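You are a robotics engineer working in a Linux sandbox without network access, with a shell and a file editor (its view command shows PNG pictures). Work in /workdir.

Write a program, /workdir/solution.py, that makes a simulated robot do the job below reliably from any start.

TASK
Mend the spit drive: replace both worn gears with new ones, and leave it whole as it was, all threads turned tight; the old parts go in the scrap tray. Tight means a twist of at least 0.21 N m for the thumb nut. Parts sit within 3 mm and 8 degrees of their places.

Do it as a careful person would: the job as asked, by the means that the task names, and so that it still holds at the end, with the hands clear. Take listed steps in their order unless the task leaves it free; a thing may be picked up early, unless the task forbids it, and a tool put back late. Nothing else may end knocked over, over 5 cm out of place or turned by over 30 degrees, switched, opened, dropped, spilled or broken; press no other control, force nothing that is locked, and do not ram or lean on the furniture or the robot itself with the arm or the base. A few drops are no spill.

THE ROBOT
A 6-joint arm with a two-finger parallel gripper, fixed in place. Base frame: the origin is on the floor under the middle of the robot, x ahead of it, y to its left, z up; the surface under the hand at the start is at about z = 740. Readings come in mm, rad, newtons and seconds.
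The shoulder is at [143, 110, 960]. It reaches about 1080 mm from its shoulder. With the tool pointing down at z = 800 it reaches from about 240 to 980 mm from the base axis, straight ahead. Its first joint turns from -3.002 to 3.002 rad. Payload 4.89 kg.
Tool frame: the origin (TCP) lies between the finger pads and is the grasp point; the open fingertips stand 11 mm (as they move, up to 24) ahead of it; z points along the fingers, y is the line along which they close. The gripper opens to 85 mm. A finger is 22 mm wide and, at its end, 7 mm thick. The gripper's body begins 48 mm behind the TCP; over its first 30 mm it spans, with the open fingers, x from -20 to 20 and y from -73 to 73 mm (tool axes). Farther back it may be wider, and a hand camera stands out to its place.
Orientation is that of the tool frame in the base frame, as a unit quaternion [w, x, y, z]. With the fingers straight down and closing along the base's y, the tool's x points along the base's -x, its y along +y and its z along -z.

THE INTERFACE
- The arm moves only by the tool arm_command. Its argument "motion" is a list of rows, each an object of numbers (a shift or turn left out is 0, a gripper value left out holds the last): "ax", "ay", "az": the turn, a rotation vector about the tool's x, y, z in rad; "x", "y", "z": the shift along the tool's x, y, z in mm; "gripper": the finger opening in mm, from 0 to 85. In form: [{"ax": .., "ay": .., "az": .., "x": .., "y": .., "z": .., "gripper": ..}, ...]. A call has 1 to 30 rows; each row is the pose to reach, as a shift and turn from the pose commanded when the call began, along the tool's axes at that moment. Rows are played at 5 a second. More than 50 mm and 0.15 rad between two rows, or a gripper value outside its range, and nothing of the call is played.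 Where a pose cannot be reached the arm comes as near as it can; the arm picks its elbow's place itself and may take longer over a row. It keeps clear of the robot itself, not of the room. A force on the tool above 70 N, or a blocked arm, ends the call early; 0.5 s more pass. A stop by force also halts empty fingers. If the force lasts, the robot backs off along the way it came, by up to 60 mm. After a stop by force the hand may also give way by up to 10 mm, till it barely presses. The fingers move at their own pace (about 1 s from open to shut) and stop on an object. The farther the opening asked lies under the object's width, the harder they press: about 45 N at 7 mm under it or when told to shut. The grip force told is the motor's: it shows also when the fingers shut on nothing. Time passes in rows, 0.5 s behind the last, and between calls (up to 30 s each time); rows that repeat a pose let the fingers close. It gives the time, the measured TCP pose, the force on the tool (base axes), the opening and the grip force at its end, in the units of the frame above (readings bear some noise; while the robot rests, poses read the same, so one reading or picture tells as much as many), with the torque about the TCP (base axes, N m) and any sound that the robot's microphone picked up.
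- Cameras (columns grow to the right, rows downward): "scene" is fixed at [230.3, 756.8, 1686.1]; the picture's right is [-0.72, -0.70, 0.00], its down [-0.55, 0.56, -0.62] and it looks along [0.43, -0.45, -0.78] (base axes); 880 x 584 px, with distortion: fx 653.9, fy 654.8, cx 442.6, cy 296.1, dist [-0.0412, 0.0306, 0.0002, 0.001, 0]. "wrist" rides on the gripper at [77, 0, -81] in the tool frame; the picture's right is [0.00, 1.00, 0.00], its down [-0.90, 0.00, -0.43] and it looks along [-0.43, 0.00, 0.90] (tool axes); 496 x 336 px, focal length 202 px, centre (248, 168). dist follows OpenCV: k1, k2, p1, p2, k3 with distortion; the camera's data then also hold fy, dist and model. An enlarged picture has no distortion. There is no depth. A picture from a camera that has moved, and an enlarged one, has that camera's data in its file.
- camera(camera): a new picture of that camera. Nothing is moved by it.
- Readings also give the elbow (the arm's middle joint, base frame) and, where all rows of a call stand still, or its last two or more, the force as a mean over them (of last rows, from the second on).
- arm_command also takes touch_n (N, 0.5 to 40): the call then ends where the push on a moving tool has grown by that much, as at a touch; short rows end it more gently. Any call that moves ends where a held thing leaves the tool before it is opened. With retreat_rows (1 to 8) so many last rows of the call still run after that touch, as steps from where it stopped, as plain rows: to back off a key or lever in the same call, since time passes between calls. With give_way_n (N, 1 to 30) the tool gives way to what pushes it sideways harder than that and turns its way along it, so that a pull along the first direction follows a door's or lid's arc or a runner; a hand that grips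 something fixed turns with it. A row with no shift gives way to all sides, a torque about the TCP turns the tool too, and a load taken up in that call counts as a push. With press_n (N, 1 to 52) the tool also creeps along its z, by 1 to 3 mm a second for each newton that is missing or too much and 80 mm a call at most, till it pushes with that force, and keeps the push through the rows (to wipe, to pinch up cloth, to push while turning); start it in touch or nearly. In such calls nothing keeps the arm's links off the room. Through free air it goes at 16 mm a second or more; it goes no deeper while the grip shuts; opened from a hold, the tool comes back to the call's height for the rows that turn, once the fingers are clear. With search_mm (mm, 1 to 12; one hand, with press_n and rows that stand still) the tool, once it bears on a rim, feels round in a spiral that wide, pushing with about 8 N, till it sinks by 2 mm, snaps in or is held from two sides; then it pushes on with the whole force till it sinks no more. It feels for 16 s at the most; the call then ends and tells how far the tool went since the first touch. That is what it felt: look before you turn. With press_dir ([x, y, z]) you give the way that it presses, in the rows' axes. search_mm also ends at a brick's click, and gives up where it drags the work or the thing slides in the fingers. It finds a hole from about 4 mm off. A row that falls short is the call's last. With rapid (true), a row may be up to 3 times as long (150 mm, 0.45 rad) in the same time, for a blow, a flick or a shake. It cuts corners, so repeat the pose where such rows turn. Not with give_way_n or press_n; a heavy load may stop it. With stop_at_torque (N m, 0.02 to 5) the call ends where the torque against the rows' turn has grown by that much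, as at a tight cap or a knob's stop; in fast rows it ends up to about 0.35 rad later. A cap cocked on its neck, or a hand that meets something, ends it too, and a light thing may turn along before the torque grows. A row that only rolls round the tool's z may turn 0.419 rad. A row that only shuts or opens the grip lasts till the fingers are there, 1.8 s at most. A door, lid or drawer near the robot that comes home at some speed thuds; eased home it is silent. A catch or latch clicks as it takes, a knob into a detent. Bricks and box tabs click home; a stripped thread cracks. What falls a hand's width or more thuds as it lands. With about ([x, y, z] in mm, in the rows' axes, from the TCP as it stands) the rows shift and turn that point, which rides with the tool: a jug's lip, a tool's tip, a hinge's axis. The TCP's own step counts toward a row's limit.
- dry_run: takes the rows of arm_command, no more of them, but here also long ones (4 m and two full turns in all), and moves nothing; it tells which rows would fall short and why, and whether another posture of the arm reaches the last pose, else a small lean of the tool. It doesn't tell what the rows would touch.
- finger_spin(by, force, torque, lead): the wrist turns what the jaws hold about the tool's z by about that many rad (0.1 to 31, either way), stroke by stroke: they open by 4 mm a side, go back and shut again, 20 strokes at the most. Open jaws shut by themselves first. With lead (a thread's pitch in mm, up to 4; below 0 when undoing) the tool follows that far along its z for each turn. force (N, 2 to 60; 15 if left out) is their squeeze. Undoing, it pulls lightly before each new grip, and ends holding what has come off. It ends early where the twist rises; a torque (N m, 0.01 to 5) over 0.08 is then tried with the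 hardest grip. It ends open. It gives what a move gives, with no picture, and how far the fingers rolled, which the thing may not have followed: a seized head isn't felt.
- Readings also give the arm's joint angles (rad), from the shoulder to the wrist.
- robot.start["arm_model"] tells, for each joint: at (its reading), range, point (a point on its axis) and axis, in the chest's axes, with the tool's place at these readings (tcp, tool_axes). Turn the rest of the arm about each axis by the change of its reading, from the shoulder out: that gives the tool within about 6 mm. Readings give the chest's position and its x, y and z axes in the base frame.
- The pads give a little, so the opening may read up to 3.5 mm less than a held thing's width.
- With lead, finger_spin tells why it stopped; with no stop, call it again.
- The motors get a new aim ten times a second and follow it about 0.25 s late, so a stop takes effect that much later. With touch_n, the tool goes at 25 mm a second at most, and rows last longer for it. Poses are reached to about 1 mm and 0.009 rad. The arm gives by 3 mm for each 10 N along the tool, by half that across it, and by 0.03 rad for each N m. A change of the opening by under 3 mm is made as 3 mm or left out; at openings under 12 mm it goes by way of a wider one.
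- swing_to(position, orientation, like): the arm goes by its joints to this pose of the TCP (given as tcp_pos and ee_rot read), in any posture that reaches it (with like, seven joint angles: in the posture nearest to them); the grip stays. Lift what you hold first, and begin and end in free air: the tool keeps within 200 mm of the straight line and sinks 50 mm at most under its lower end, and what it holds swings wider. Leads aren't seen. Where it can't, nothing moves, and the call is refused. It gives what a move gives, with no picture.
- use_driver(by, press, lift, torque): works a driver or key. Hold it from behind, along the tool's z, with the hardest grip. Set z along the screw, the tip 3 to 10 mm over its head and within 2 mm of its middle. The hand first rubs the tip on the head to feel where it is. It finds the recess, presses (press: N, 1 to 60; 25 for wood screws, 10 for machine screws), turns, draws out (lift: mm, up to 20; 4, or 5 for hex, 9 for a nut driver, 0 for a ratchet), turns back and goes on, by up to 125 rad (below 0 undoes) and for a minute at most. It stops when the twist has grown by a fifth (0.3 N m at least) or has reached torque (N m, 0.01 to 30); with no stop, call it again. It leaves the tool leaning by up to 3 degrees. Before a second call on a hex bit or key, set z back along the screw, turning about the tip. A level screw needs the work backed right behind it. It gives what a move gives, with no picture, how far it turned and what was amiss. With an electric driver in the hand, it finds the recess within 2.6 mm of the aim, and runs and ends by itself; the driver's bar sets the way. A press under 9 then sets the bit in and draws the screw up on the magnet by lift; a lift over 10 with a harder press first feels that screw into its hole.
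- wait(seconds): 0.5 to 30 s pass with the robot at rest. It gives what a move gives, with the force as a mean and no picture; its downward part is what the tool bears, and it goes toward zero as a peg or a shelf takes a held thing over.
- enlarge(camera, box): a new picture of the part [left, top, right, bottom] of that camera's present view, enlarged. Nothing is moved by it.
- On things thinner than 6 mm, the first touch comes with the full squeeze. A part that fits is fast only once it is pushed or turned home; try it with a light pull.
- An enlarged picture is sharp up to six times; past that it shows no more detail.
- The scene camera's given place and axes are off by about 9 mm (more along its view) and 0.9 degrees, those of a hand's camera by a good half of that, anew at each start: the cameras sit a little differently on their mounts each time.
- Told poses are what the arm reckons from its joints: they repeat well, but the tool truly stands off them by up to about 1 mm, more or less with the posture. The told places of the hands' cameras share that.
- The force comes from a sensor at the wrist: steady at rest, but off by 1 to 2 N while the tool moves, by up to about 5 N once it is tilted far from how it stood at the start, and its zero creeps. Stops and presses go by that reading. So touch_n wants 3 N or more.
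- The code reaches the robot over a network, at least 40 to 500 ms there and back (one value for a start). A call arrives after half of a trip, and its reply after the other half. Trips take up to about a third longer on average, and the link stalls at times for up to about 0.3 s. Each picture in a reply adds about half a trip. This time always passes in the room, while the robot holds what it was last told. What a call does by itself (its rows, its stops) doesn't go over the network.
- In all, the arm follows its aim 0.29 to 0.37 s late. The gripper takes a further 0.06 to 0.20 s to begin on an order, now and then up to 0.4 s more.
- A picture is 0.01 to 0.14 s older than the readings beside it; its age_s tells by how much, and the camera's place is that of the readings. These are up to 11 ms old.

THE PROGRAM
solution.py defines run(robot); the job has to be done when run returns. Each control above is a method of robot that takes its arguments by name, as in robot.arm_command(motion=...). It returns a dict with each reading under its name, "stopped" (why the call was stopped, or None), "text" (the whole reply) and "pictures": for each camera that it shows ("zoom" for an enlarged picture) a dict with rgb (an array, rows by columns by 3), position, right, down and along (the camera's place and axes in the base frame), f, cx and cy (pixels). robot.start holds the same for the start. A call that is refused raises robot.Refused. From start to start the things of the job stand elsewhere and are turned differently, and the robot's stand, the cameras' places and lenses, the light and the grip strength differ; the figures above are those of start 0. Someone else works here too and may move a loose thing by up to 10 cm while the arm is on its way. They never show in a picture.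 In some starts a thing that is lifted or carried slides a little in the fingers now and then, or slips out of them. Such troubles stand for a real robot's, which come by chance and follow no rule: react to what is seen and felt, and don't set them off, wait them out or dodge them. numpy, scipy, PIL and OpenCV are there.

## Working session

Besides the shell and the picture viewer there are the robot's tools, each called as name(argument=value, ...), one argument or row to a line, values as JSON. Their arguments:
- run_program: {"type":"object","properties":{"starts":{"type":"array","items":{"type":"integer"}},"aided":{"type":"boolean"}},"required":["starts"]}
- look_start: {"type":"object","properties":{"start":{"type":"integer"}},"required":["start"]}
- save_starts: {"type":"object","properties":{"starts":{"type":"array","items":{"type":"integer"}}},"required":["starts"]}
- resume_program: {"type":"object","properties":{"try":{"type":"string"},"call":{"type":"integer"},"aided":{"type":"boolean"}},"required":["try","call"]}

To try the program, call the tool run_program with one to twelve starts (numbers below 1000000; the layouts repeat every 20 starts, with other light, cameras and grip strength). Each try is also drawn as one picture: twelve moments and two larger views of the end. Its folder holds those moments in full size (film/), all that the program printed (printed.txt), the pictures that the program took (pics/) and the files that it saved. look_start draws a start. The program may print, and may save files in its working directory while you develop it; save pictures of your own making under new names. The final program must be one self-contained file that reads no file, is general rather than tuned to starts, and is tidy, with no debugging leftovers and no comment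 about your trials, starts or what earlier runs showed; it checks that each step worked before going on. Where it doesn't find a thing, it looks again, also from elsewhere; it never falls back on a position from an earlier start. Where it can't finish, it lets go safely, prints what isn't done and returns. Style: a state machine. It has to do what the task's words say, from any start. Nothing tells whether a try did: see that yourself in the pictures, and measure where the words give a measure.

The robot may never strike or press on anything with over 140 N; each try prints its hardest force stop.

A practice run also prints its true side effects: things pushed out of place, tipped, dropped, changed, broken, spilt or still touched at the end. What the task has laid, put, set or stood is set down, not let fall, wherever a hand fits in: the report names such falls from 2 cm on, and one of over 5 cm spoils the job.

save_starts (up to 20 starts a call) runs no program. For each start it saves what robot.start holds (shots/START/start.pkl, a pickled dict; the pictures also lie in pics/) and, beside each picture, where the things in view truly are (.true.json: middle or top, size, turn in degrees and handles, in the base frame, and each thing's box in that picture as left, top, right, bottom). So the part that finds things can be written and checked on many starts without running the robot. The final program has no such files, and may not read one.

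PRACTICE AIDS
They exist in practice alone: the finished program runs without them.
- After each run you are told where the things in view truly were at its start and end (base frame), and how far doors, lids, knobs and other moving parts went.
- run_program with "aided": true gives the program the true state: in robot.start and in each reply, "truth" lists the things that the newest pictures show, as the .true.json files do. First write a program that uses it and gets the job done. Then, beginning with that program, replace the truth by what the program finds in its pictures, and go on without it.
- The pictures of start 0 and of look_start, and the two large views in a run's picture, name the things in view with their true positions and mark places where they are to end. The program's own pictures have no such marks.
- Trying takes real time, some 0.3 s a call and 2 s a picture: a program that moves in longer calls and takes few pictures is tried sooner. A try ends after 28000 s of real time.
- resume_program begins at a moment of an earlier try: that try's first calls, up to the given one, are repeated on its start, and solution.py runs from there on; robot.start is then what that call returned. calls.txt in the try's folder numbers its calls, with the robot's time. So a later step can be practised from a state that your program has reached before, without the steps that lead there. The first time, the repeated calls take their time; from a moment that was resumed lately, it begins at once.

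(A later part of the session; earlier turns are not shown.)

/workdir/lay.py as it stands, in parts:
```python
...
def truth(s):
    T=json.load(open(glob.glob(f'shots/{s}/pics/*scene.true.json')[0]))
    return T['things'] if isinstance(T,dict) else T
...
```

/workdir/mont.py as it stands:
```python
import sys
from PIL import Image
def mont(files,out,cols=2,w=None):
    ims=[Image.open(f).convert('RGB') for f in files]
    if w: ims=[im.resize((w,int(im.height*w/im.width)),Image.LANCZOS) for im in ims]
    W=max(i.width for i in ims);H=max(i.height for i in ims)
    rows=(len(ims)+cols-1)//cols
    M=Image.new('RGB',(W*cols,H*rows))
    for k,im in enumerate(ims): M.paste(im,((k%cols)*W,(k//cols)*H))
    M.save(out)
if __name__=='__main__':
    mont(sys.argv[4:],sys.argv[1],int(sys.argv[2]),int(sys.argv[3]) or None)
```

View /workdir/lay.png

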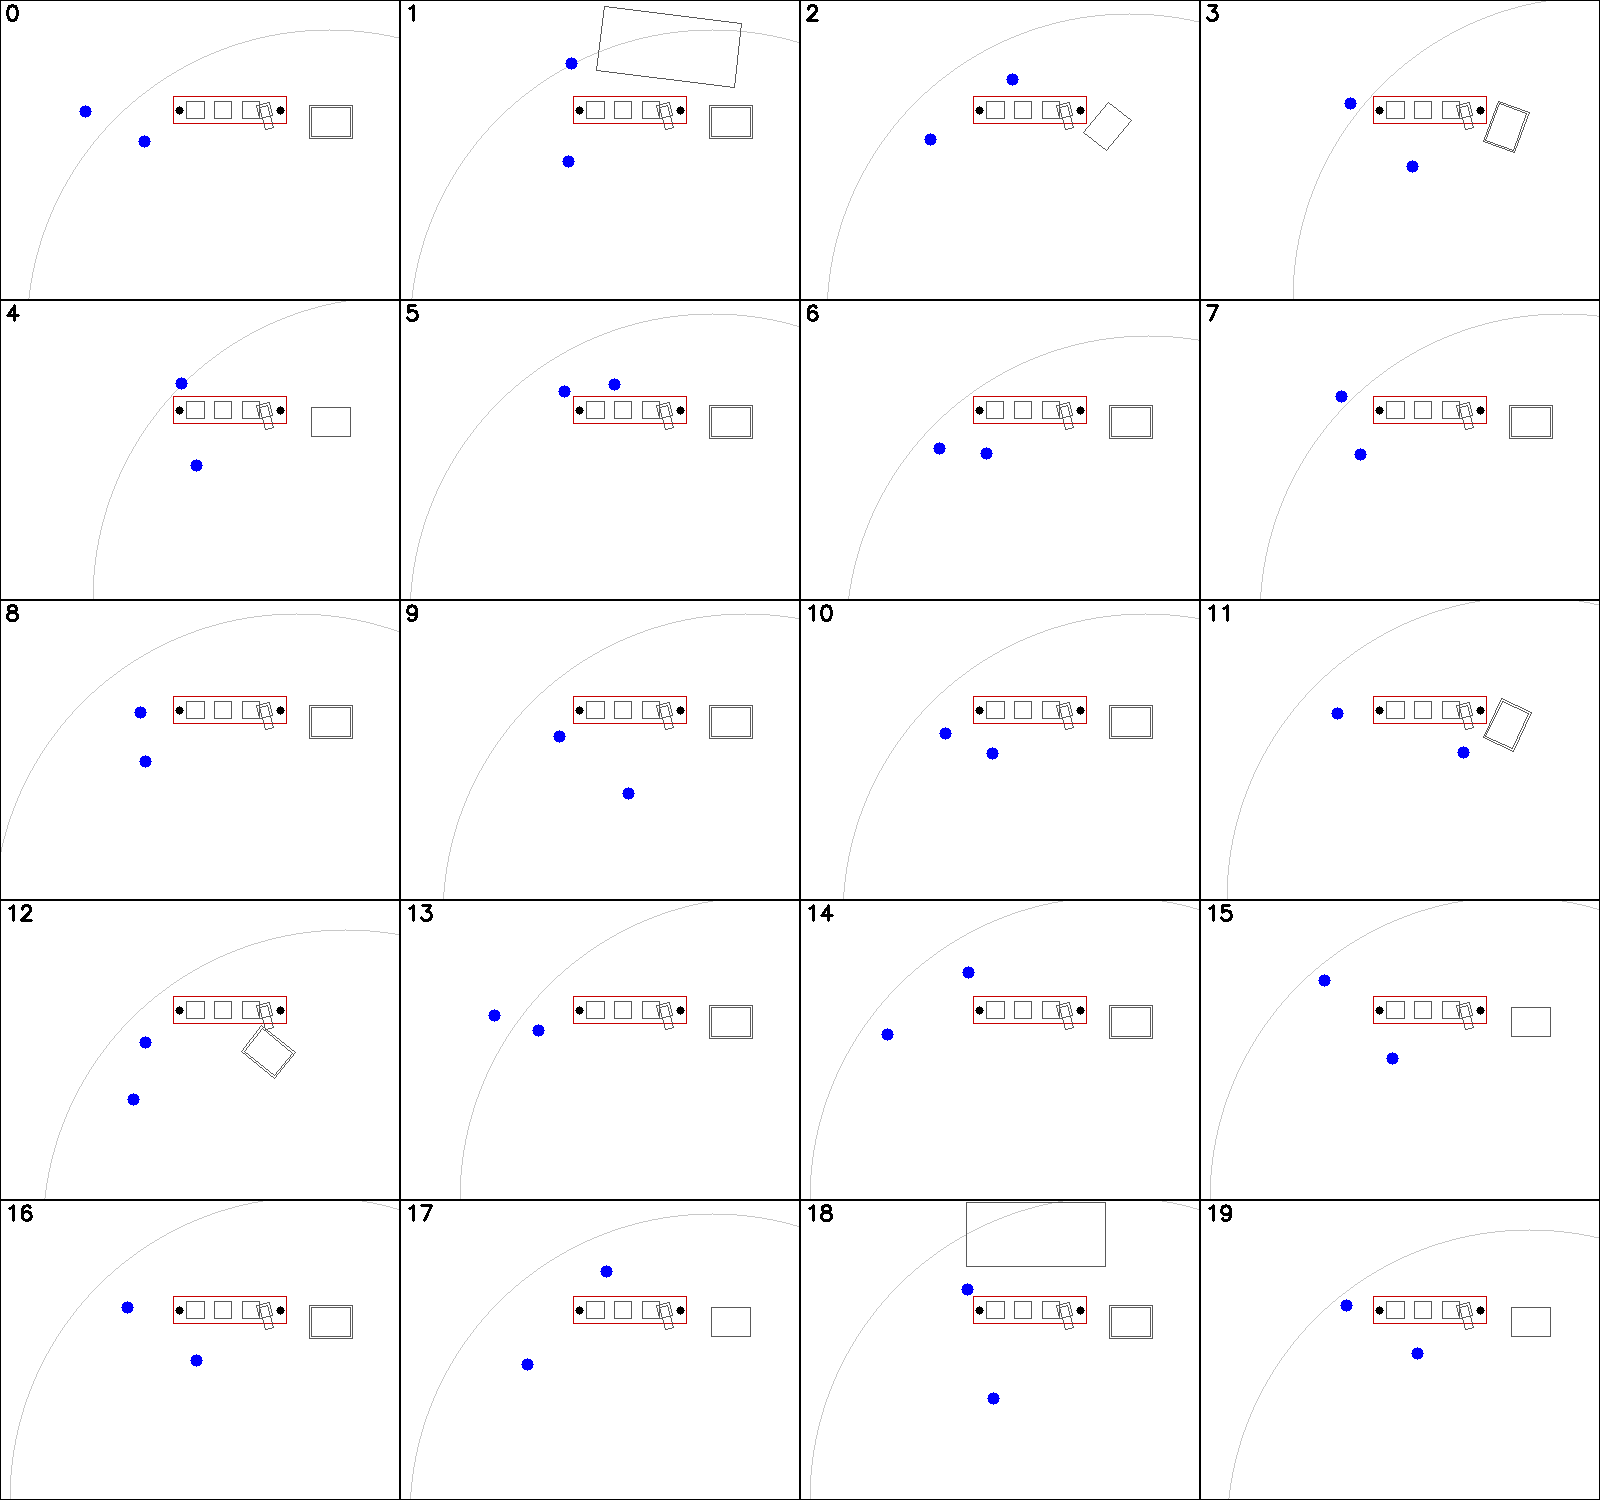

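```bash
cd /workdir
python3 mont.py m.png 2 800 shots/0/pics/*scene.png shots/1/pics/*scene.png shots/5/pics/*scene.png shots/17/pics/*scene.png; python3 mont.py m2.png 4 496 runs/014_start{1,5,17,18}/ov0.png runs/014_start{1,5,17,18}/ov1.png runs/014_start{1,5,17,18}/cal1.png
```

```text
(no output)
```

View /workdir/m.png

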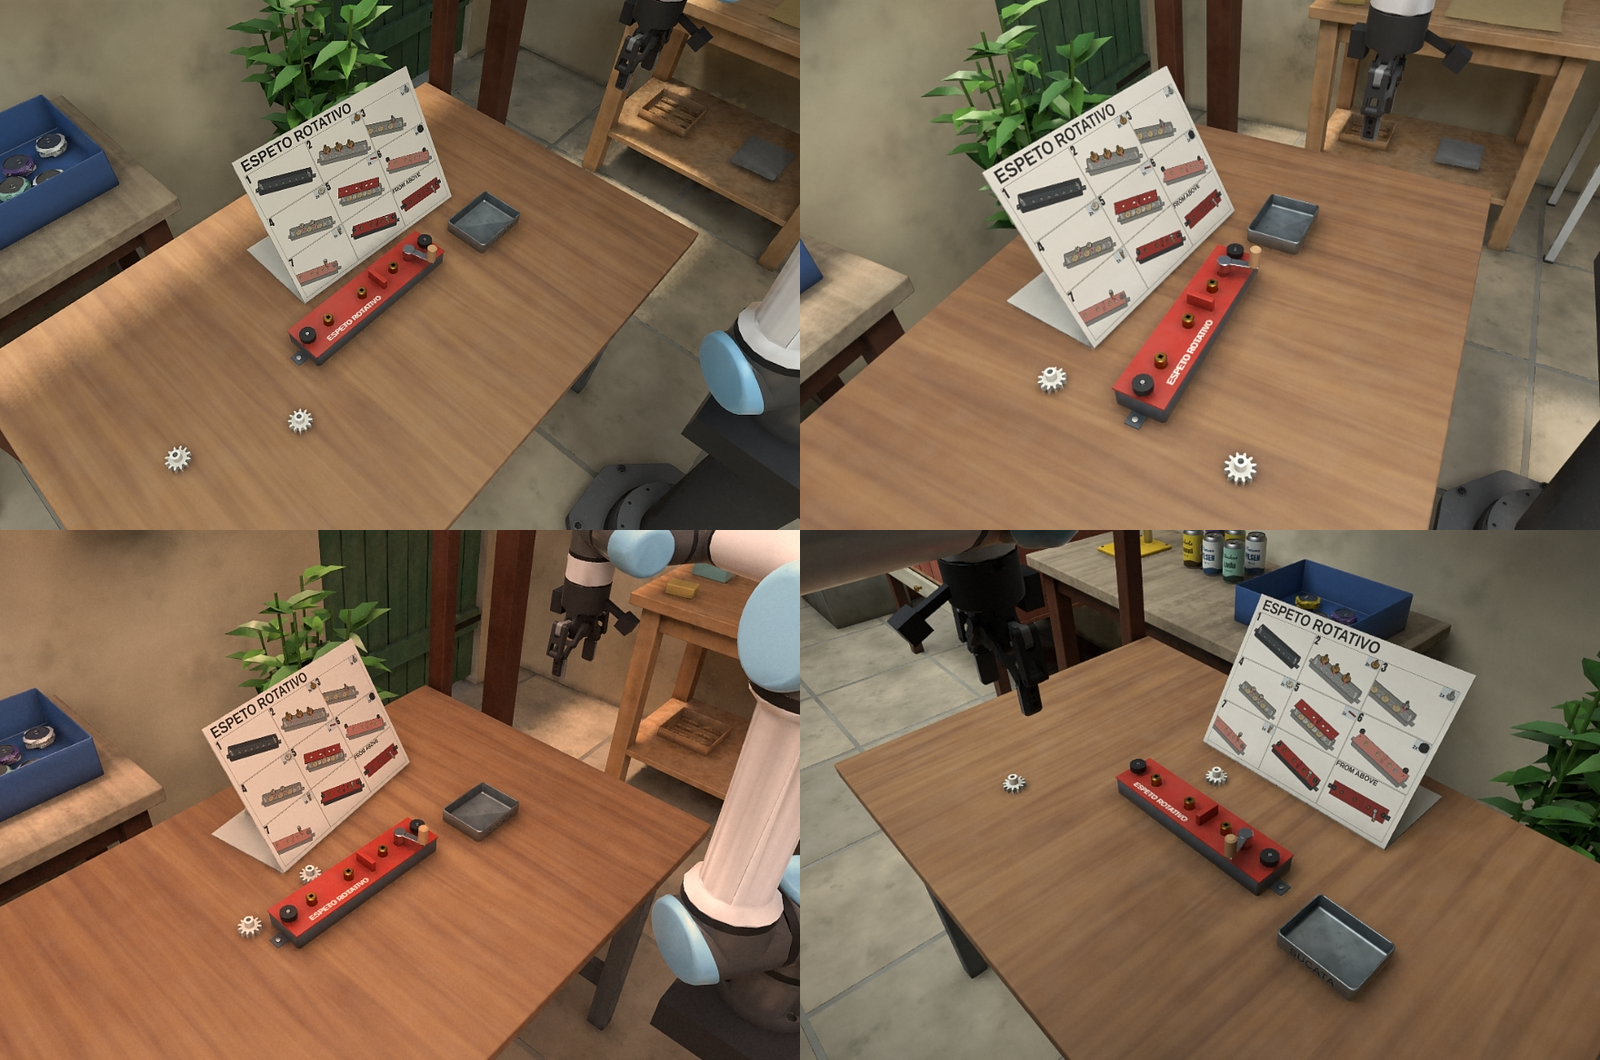

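View /workdir/m2.png

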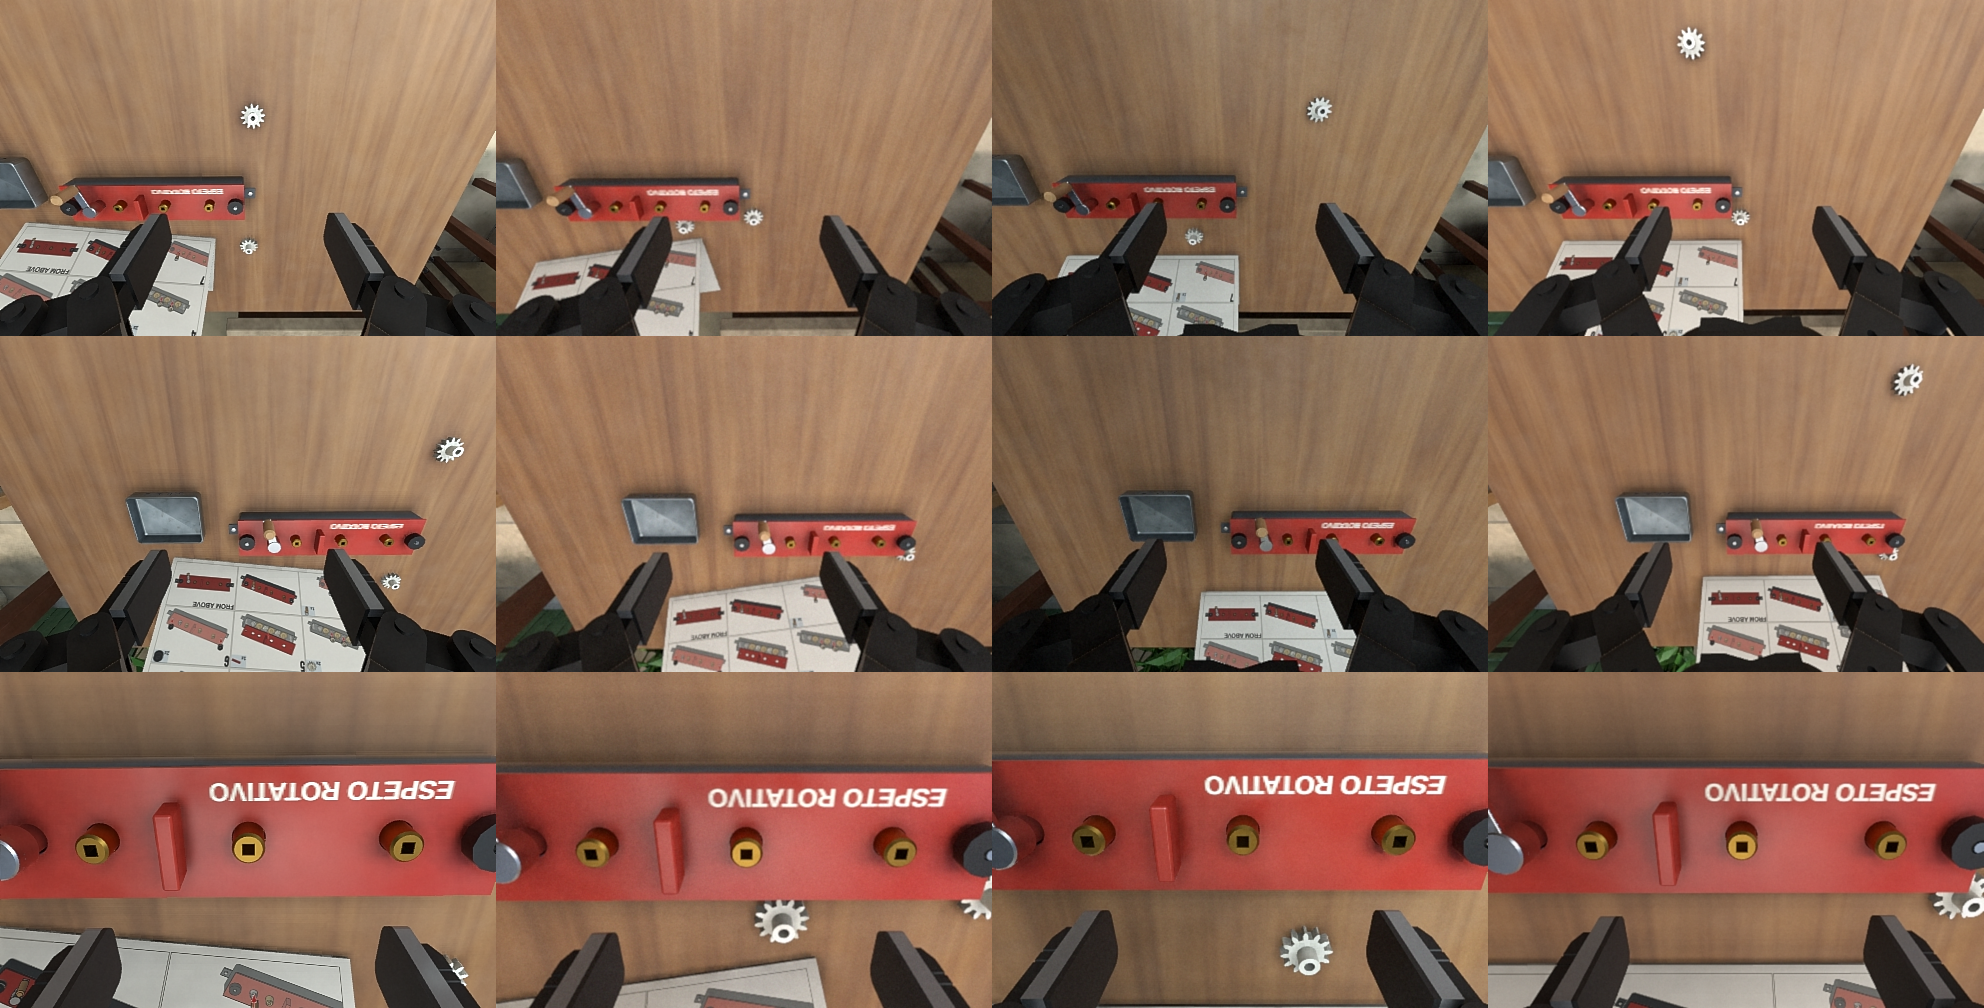

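```bash
cd /workdir && python3 mont.py m.png 4 496 runs/014_start{5,17}/{crank0,crank1,crank3,crank4,nut0,gh0,gi0,tray}.png; ls runs/00[3-9]_start4/*.pkl runs/01[0-2]_start4/*.pkl | sed 's/runs.//;s/_start4//;s/.pkl//' | tr '\n' ' '
```

```text
003/g0 003/g16 003/g30 003/g45 003/g60 003/g85 003/gw0 003/gw16 003/gw30 003/gw45 003/gw60 003/gw85 003/w0 003/w1 003/w2 003/w3 003/w4 004/c0 004/c1 004/c2 004/c3 004/c4 004/c5 004/c6 004/c7 004/c8 005/n0 005/n1 005/n2 005/x 006/n0 006/n1 006/n2 006/n3 006/n4 006/n5 006/n6 006/n7 007/k0 007/k1 007/k10 007/k2 007/k3 007/k4 007/k50 007/k51 007/k60 007/k61 007/k7 007/k8 007/k9 008/g00 008/g01 008/g10 008/g11 008/g20 008/g21 008/g3 008/g4 009/x 010/c0 010/c1 010/c2 010/x 011/c0 011/c1 011/c2 011/x 012/c0 012/c1 012/c2 012/x 
```

View /workdir/m.png

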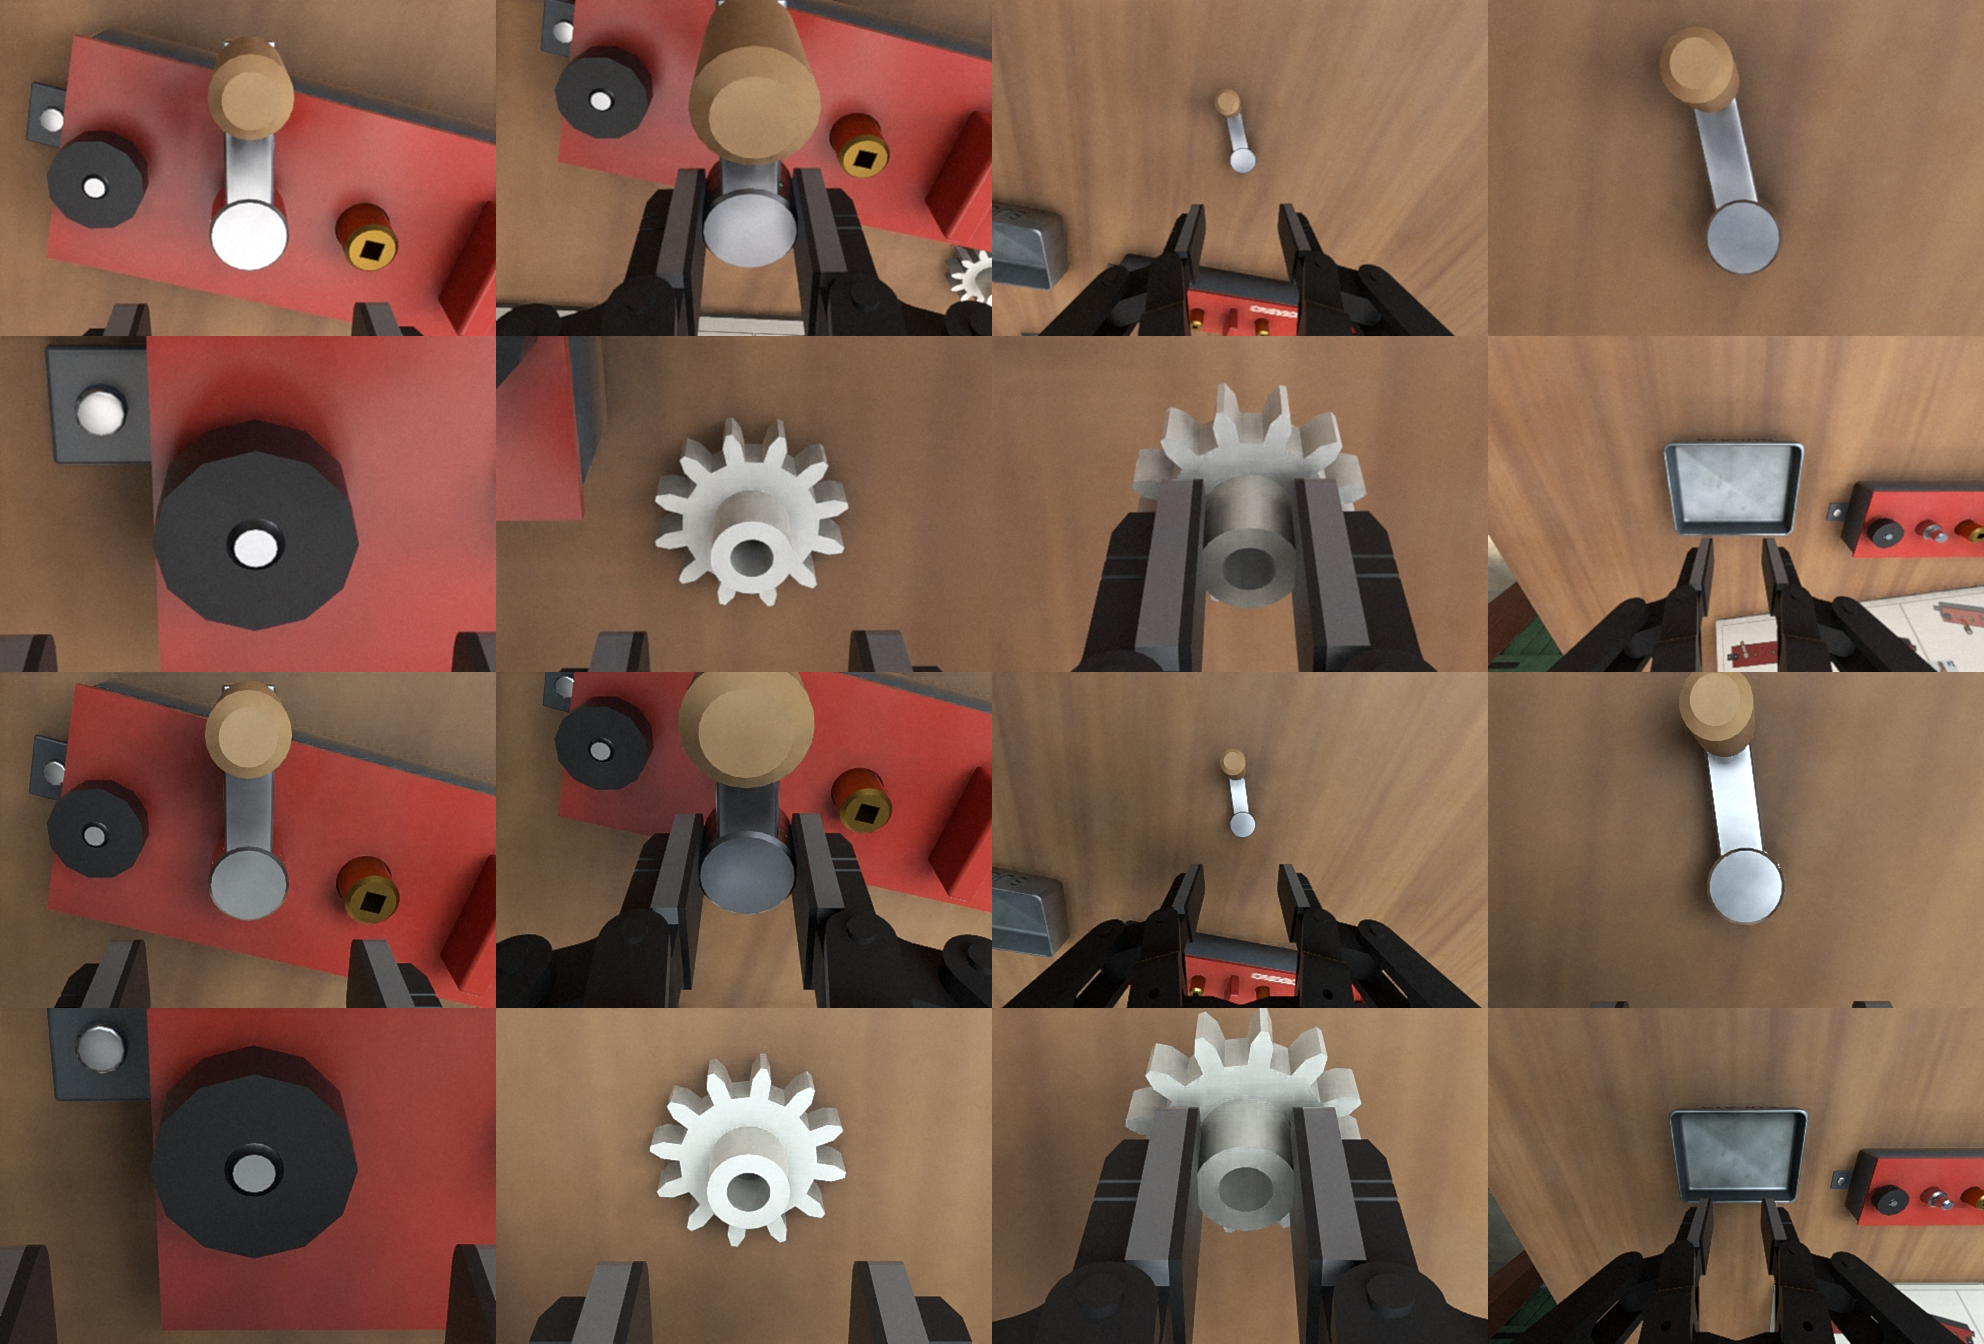

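```bash
cd /workdir && python3 mont.py m.png 4 496 runs/007_start4/{k0,k1,k2,k3,k50,k60,k7,k8}.png runs/008_start4/{g10,g20,g3,g4}.png runs/006_start4/{n1,n4,n6,n7}.png
```

```text
(no output)
```

View /workdir/m.png

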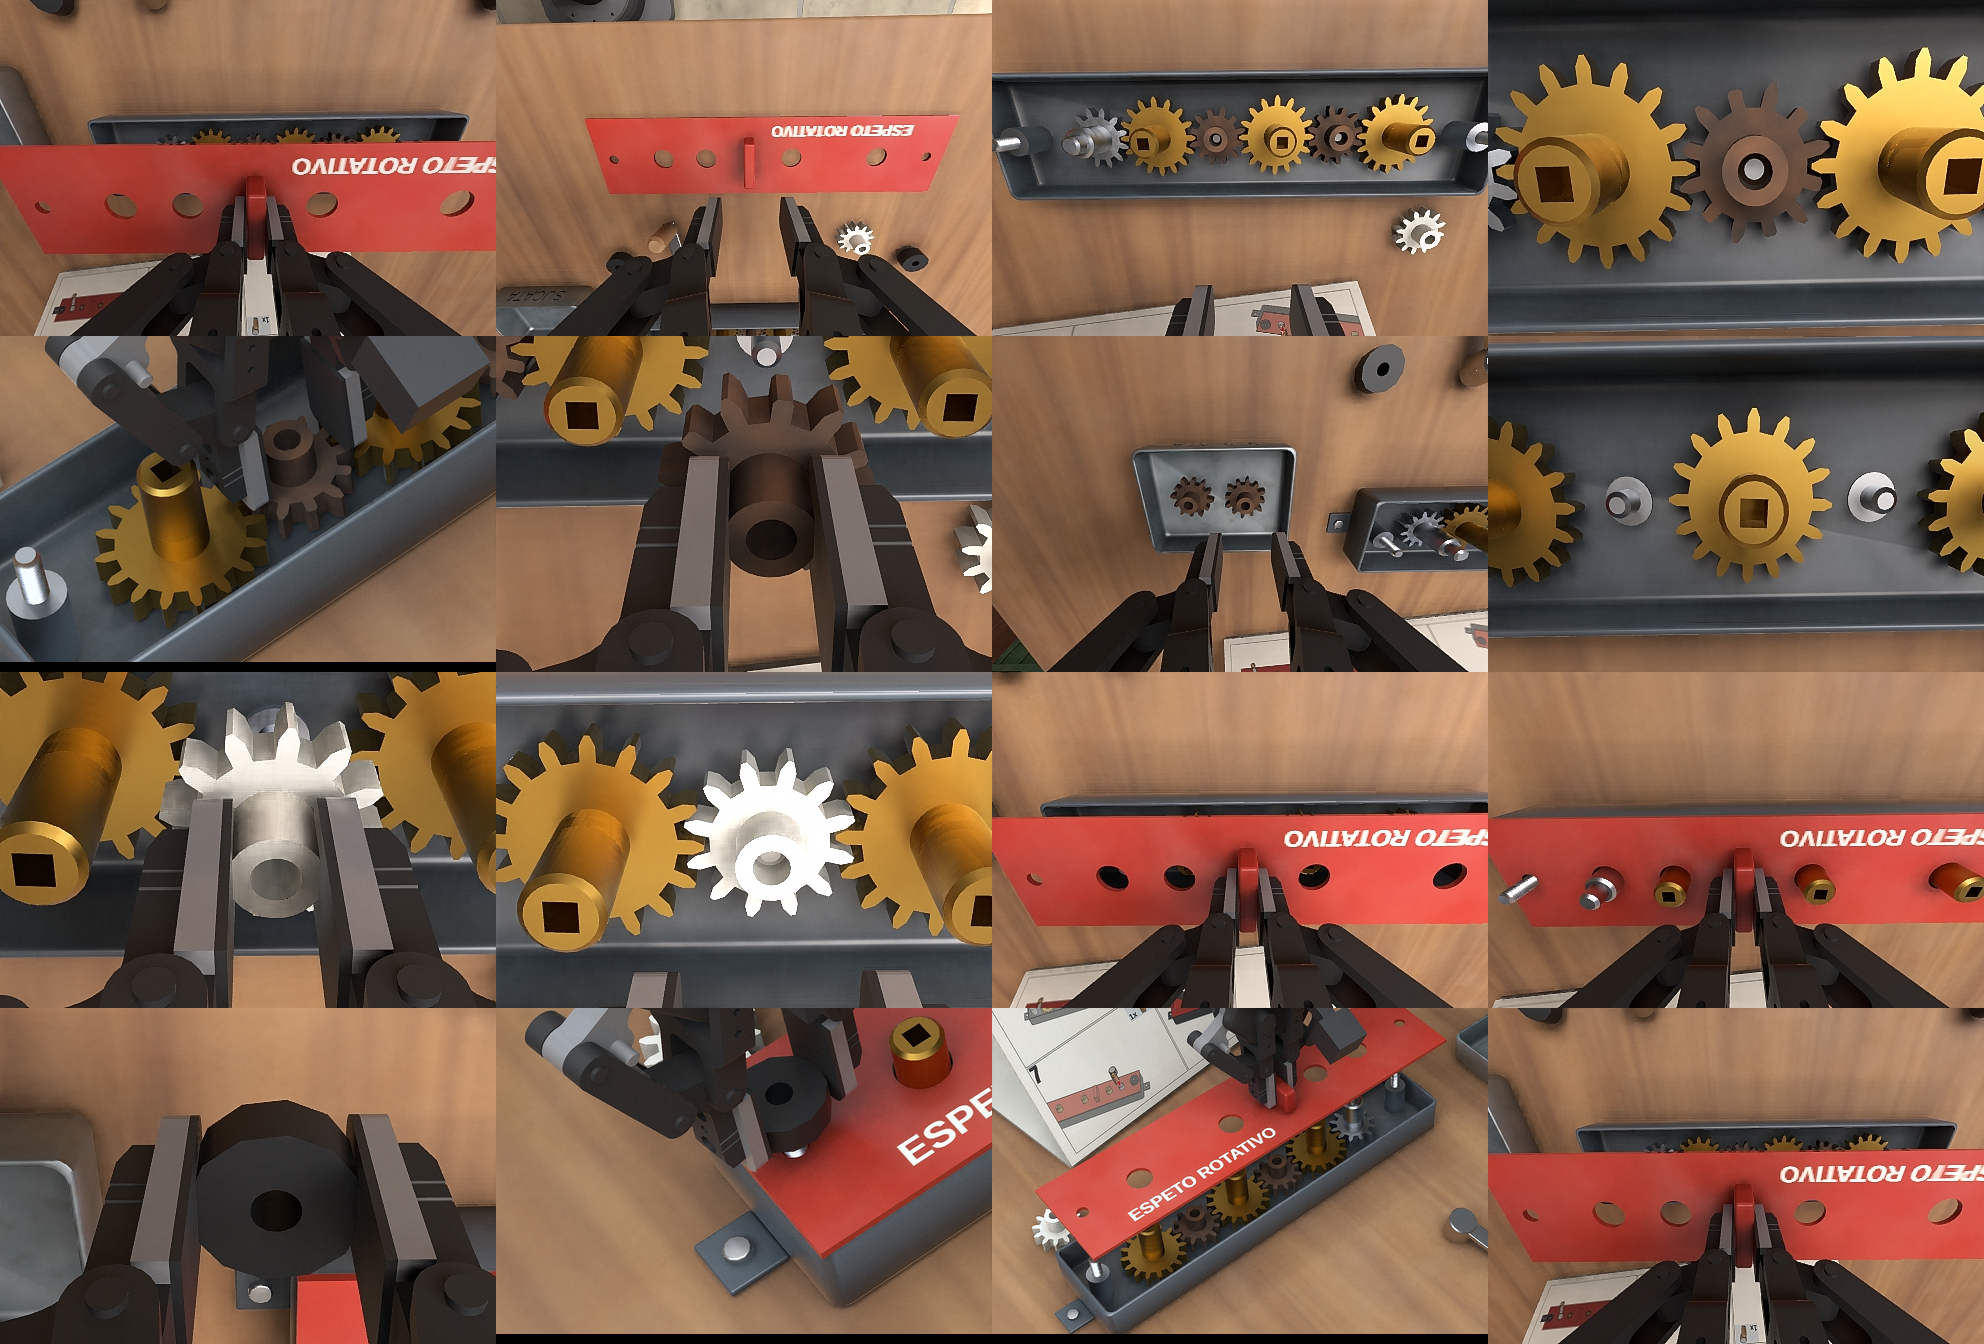

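```bash
cd /workdir && python3 - <<'E'
import pickle,json,glob,numpy as np,cv2
from lay import truth
np.set_printoptions(precision=2,suppress=True,linewidth=220)
d=pickle.load(open('shots/5/start.pkl','rb'))
for c in('scene','wrist'): print({k:v for k,v in d['pictures'][c].items() if k!='rgb'})
p=pickle.load(open('runs/014_start5/cal0.pkl','rb')); print({k:v for k,v in p.items() if k not in('rgb','truth')})
def proj(p,X):
    v=np.array(X,float)-p['position']; z=v@p['along']; x=v@p['right']/z; y=v@p['down']/z
    return int(p['cx']+p['f']*x),int(p['cy']+p['f']*y)
def chroma(c): c=np.array(c,float)+4; return np.array([np.log(c[0]/c[1]),np.log(c[2]/c[1]),np.log(c.mean())])
for s in (1,2,3,5,6,8,11,12,15,17,18,19):
    out=[]
    for n in('ov0','ov1','crank3','sc1'):
        p=pickle.load(open(f'runs/014_start{s}/{n}.pkl','rb')); im=p['rgb']
        if n=='sc1':
            T=truth(s); cov=[t for t in T if t['name']=='drive cover'][0]; u,v=proj(p,np.array(cov['centre'])+[-200,0,-47]); reg=im[v-40:v+40,u-40:u+40]
        else: reg=im[:150]
        out.append(chroma(np.median(reg.reshape(-1,3),0)))
    print(s,*out)
E
```

```text
{'position': array([  26.8,  803.3, 1648.9]), 'right': array([-0.71, -0.7 ,  0.  ]), 'down': array([-0.45,  0.45, -0.77]), 'along': array([ 0.54, -0.55, -0.63]), 'f': 748.5, 'cx': 442.6, 'cy': 296.1, 'fy': 749.6, 'dist': array([-0.04,  0.03,  0.  ,  0.  ,  0.  ]), 'model': 'radial', 'age_s': 0.022}
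{'position': array([ 482. , -158.2, 1167.7]), 'right': array([ 0.,  1., -0.]), 'down': array([ 0.9 , -0.  ,  0.43]), 'along': array([ 0.43, -0.  , -0.9 ]), 'f': 202.1, 'cx': 248.0, 'cy': 168.0, 'age_s': 0.055}
{'position': array([672.5, 346.7, 960.7]), 'right': array([ 0.99,  0.17, -0.  ]), 'down': array([ 0.16, -0.89,  0.43]), 'along': array([ 0.07, -0.43, -0.9 ]), 'f': 338.7, 'cx': 249.7, 'cy': 179.7, 'age_s': 0.056, 'tcp': array([685.4, 271. , 879.8]), 'R': array([[-0.17,  0.99, -0.  ],
       [ 0.99,  0.17, -0.  ],
       [-0.  , -0.  , -1.  ]])}
1 [ 0.21 -0.24  4.97] [ 0.22 -0.25  4.9 ] [ 0.22 -0.24  4.78] [ 0.26 -0.31  4.89]
2 [ 0.24 -0.29  4.84] [ 0.26 -0.3   4.7 ] [ 0.26 -0.28  4.74] [ 0.28 -0.31  4.85]
3 [ 0.21 -0.26  4.99] [ 0.22 -0.26  4.88] [ 0.2  -0.25  4.96] [ 0.29 -0.32  4.92]
5 [ 0.25 -0.26  4.89] [ 0.26 -0.26  4.91] [ 0.26 -0.26  4.8 ] [ 0.42 -0.4   4.84]
6 [ 0.3  -0.32  4.98] [ 0.31 -0.32  4.9 ] [ 0.31 -0.31  4.83] [ 0.32 -0.35  4.86]
8 [ 0.29 -0.32  4.95] [ 0.29 -0.33  4.89] [ 0.29 -0.33  4.88] [ 0.29 -0.33  4.99]
11 [ 0.26 -0.27  4.76] [ 0.26 -0.27  4.81] [ 0.28 -0.26  4.64] [ 0.28 -0.31  4.88]
12 [ 0.27 -0.29  4.85] [ 0.28 -0.3   4.71] [ 0.28 -0.29  4.8 ] [ 0.29 -0.32  4.83]
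15 [ 0.21 -0.2   5.13] [ 0.21 -0.22  5.02] [ 0.2  -0.21  5.03] [ 0.2  -0.17  5.06]
17 [ 0.21 -0.25  4.78] [ 0.22 -0.24  4.68] [ 0.22 -0.24  4.73] [ 0.27 -0.31  4.73]
18 [ 0.25 -0.26  4.95] [ 0.27 -0.25  4.85] [ 0.27 -0.26  4.74] [ 0.22 -0.27  4.88]
19 [ 0.23 -0.24  5.03] [ 0.24 -0.26  5.02] [ 0.23 -0.25  5.  ] [-0.32  0.18  4.94]
```

```bash
cd /workdir && python3 - <<'E'
import pickle,json,glob,numpy as np,cv2
from lay import truth
np.set_printoptions(precision=2,suppress=True,linewidth=220)
def proj(p,X):
    v=np.array(X,float)-p['position']; z=v@p['along']; x=v@p['right']/z; y=v@p['down']/z
    return int(p['cx']+p['f']*x),int(p['cy']+p['f']*y)
def chroma(c): c=np.array(c,float)+4; return np.stack([np.log(c[...,0]/c[...,1]),np.log(c[...,2]/c[...,1]),np.log(c.mean(-1))],-1)
# chroma maps for viewing
tiles=[]
for f in ['014_start5/ov1','014_start17/ov0','014_start15/ov0','014_start8/tray','007_start4/k2','007_start4/k1','007_start4/k7','014_start17/crank0']:
    p=pickle.load(open(f'runs/{f}.pkl','rb')); im=cv2.GaussianBlur(p['rgb'],(0,0),0.8); c=chroma(im)
    warm=c[...,0]-c[...,1]; hue=c[...,0]+c[...,1]
    a=cv2.applyColorMap(np.clip((warm+0.3)/1.5*255,0,255).astype('u1'),cv2.COLORMAP_TURBO); b=cv2.applyColorMap(np.clip((hue+0.5)/1.0*255,0,255).astype('u1'),cv2.COLORMAP_TURBO)
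    tiles.append(np.vstack([a,b]))
cv2.imwrite('m.png',np.vstack([np.hstack(tiles[:4]),np.hstack(tiles[4:])]))
E
```

```text
(no output)
```

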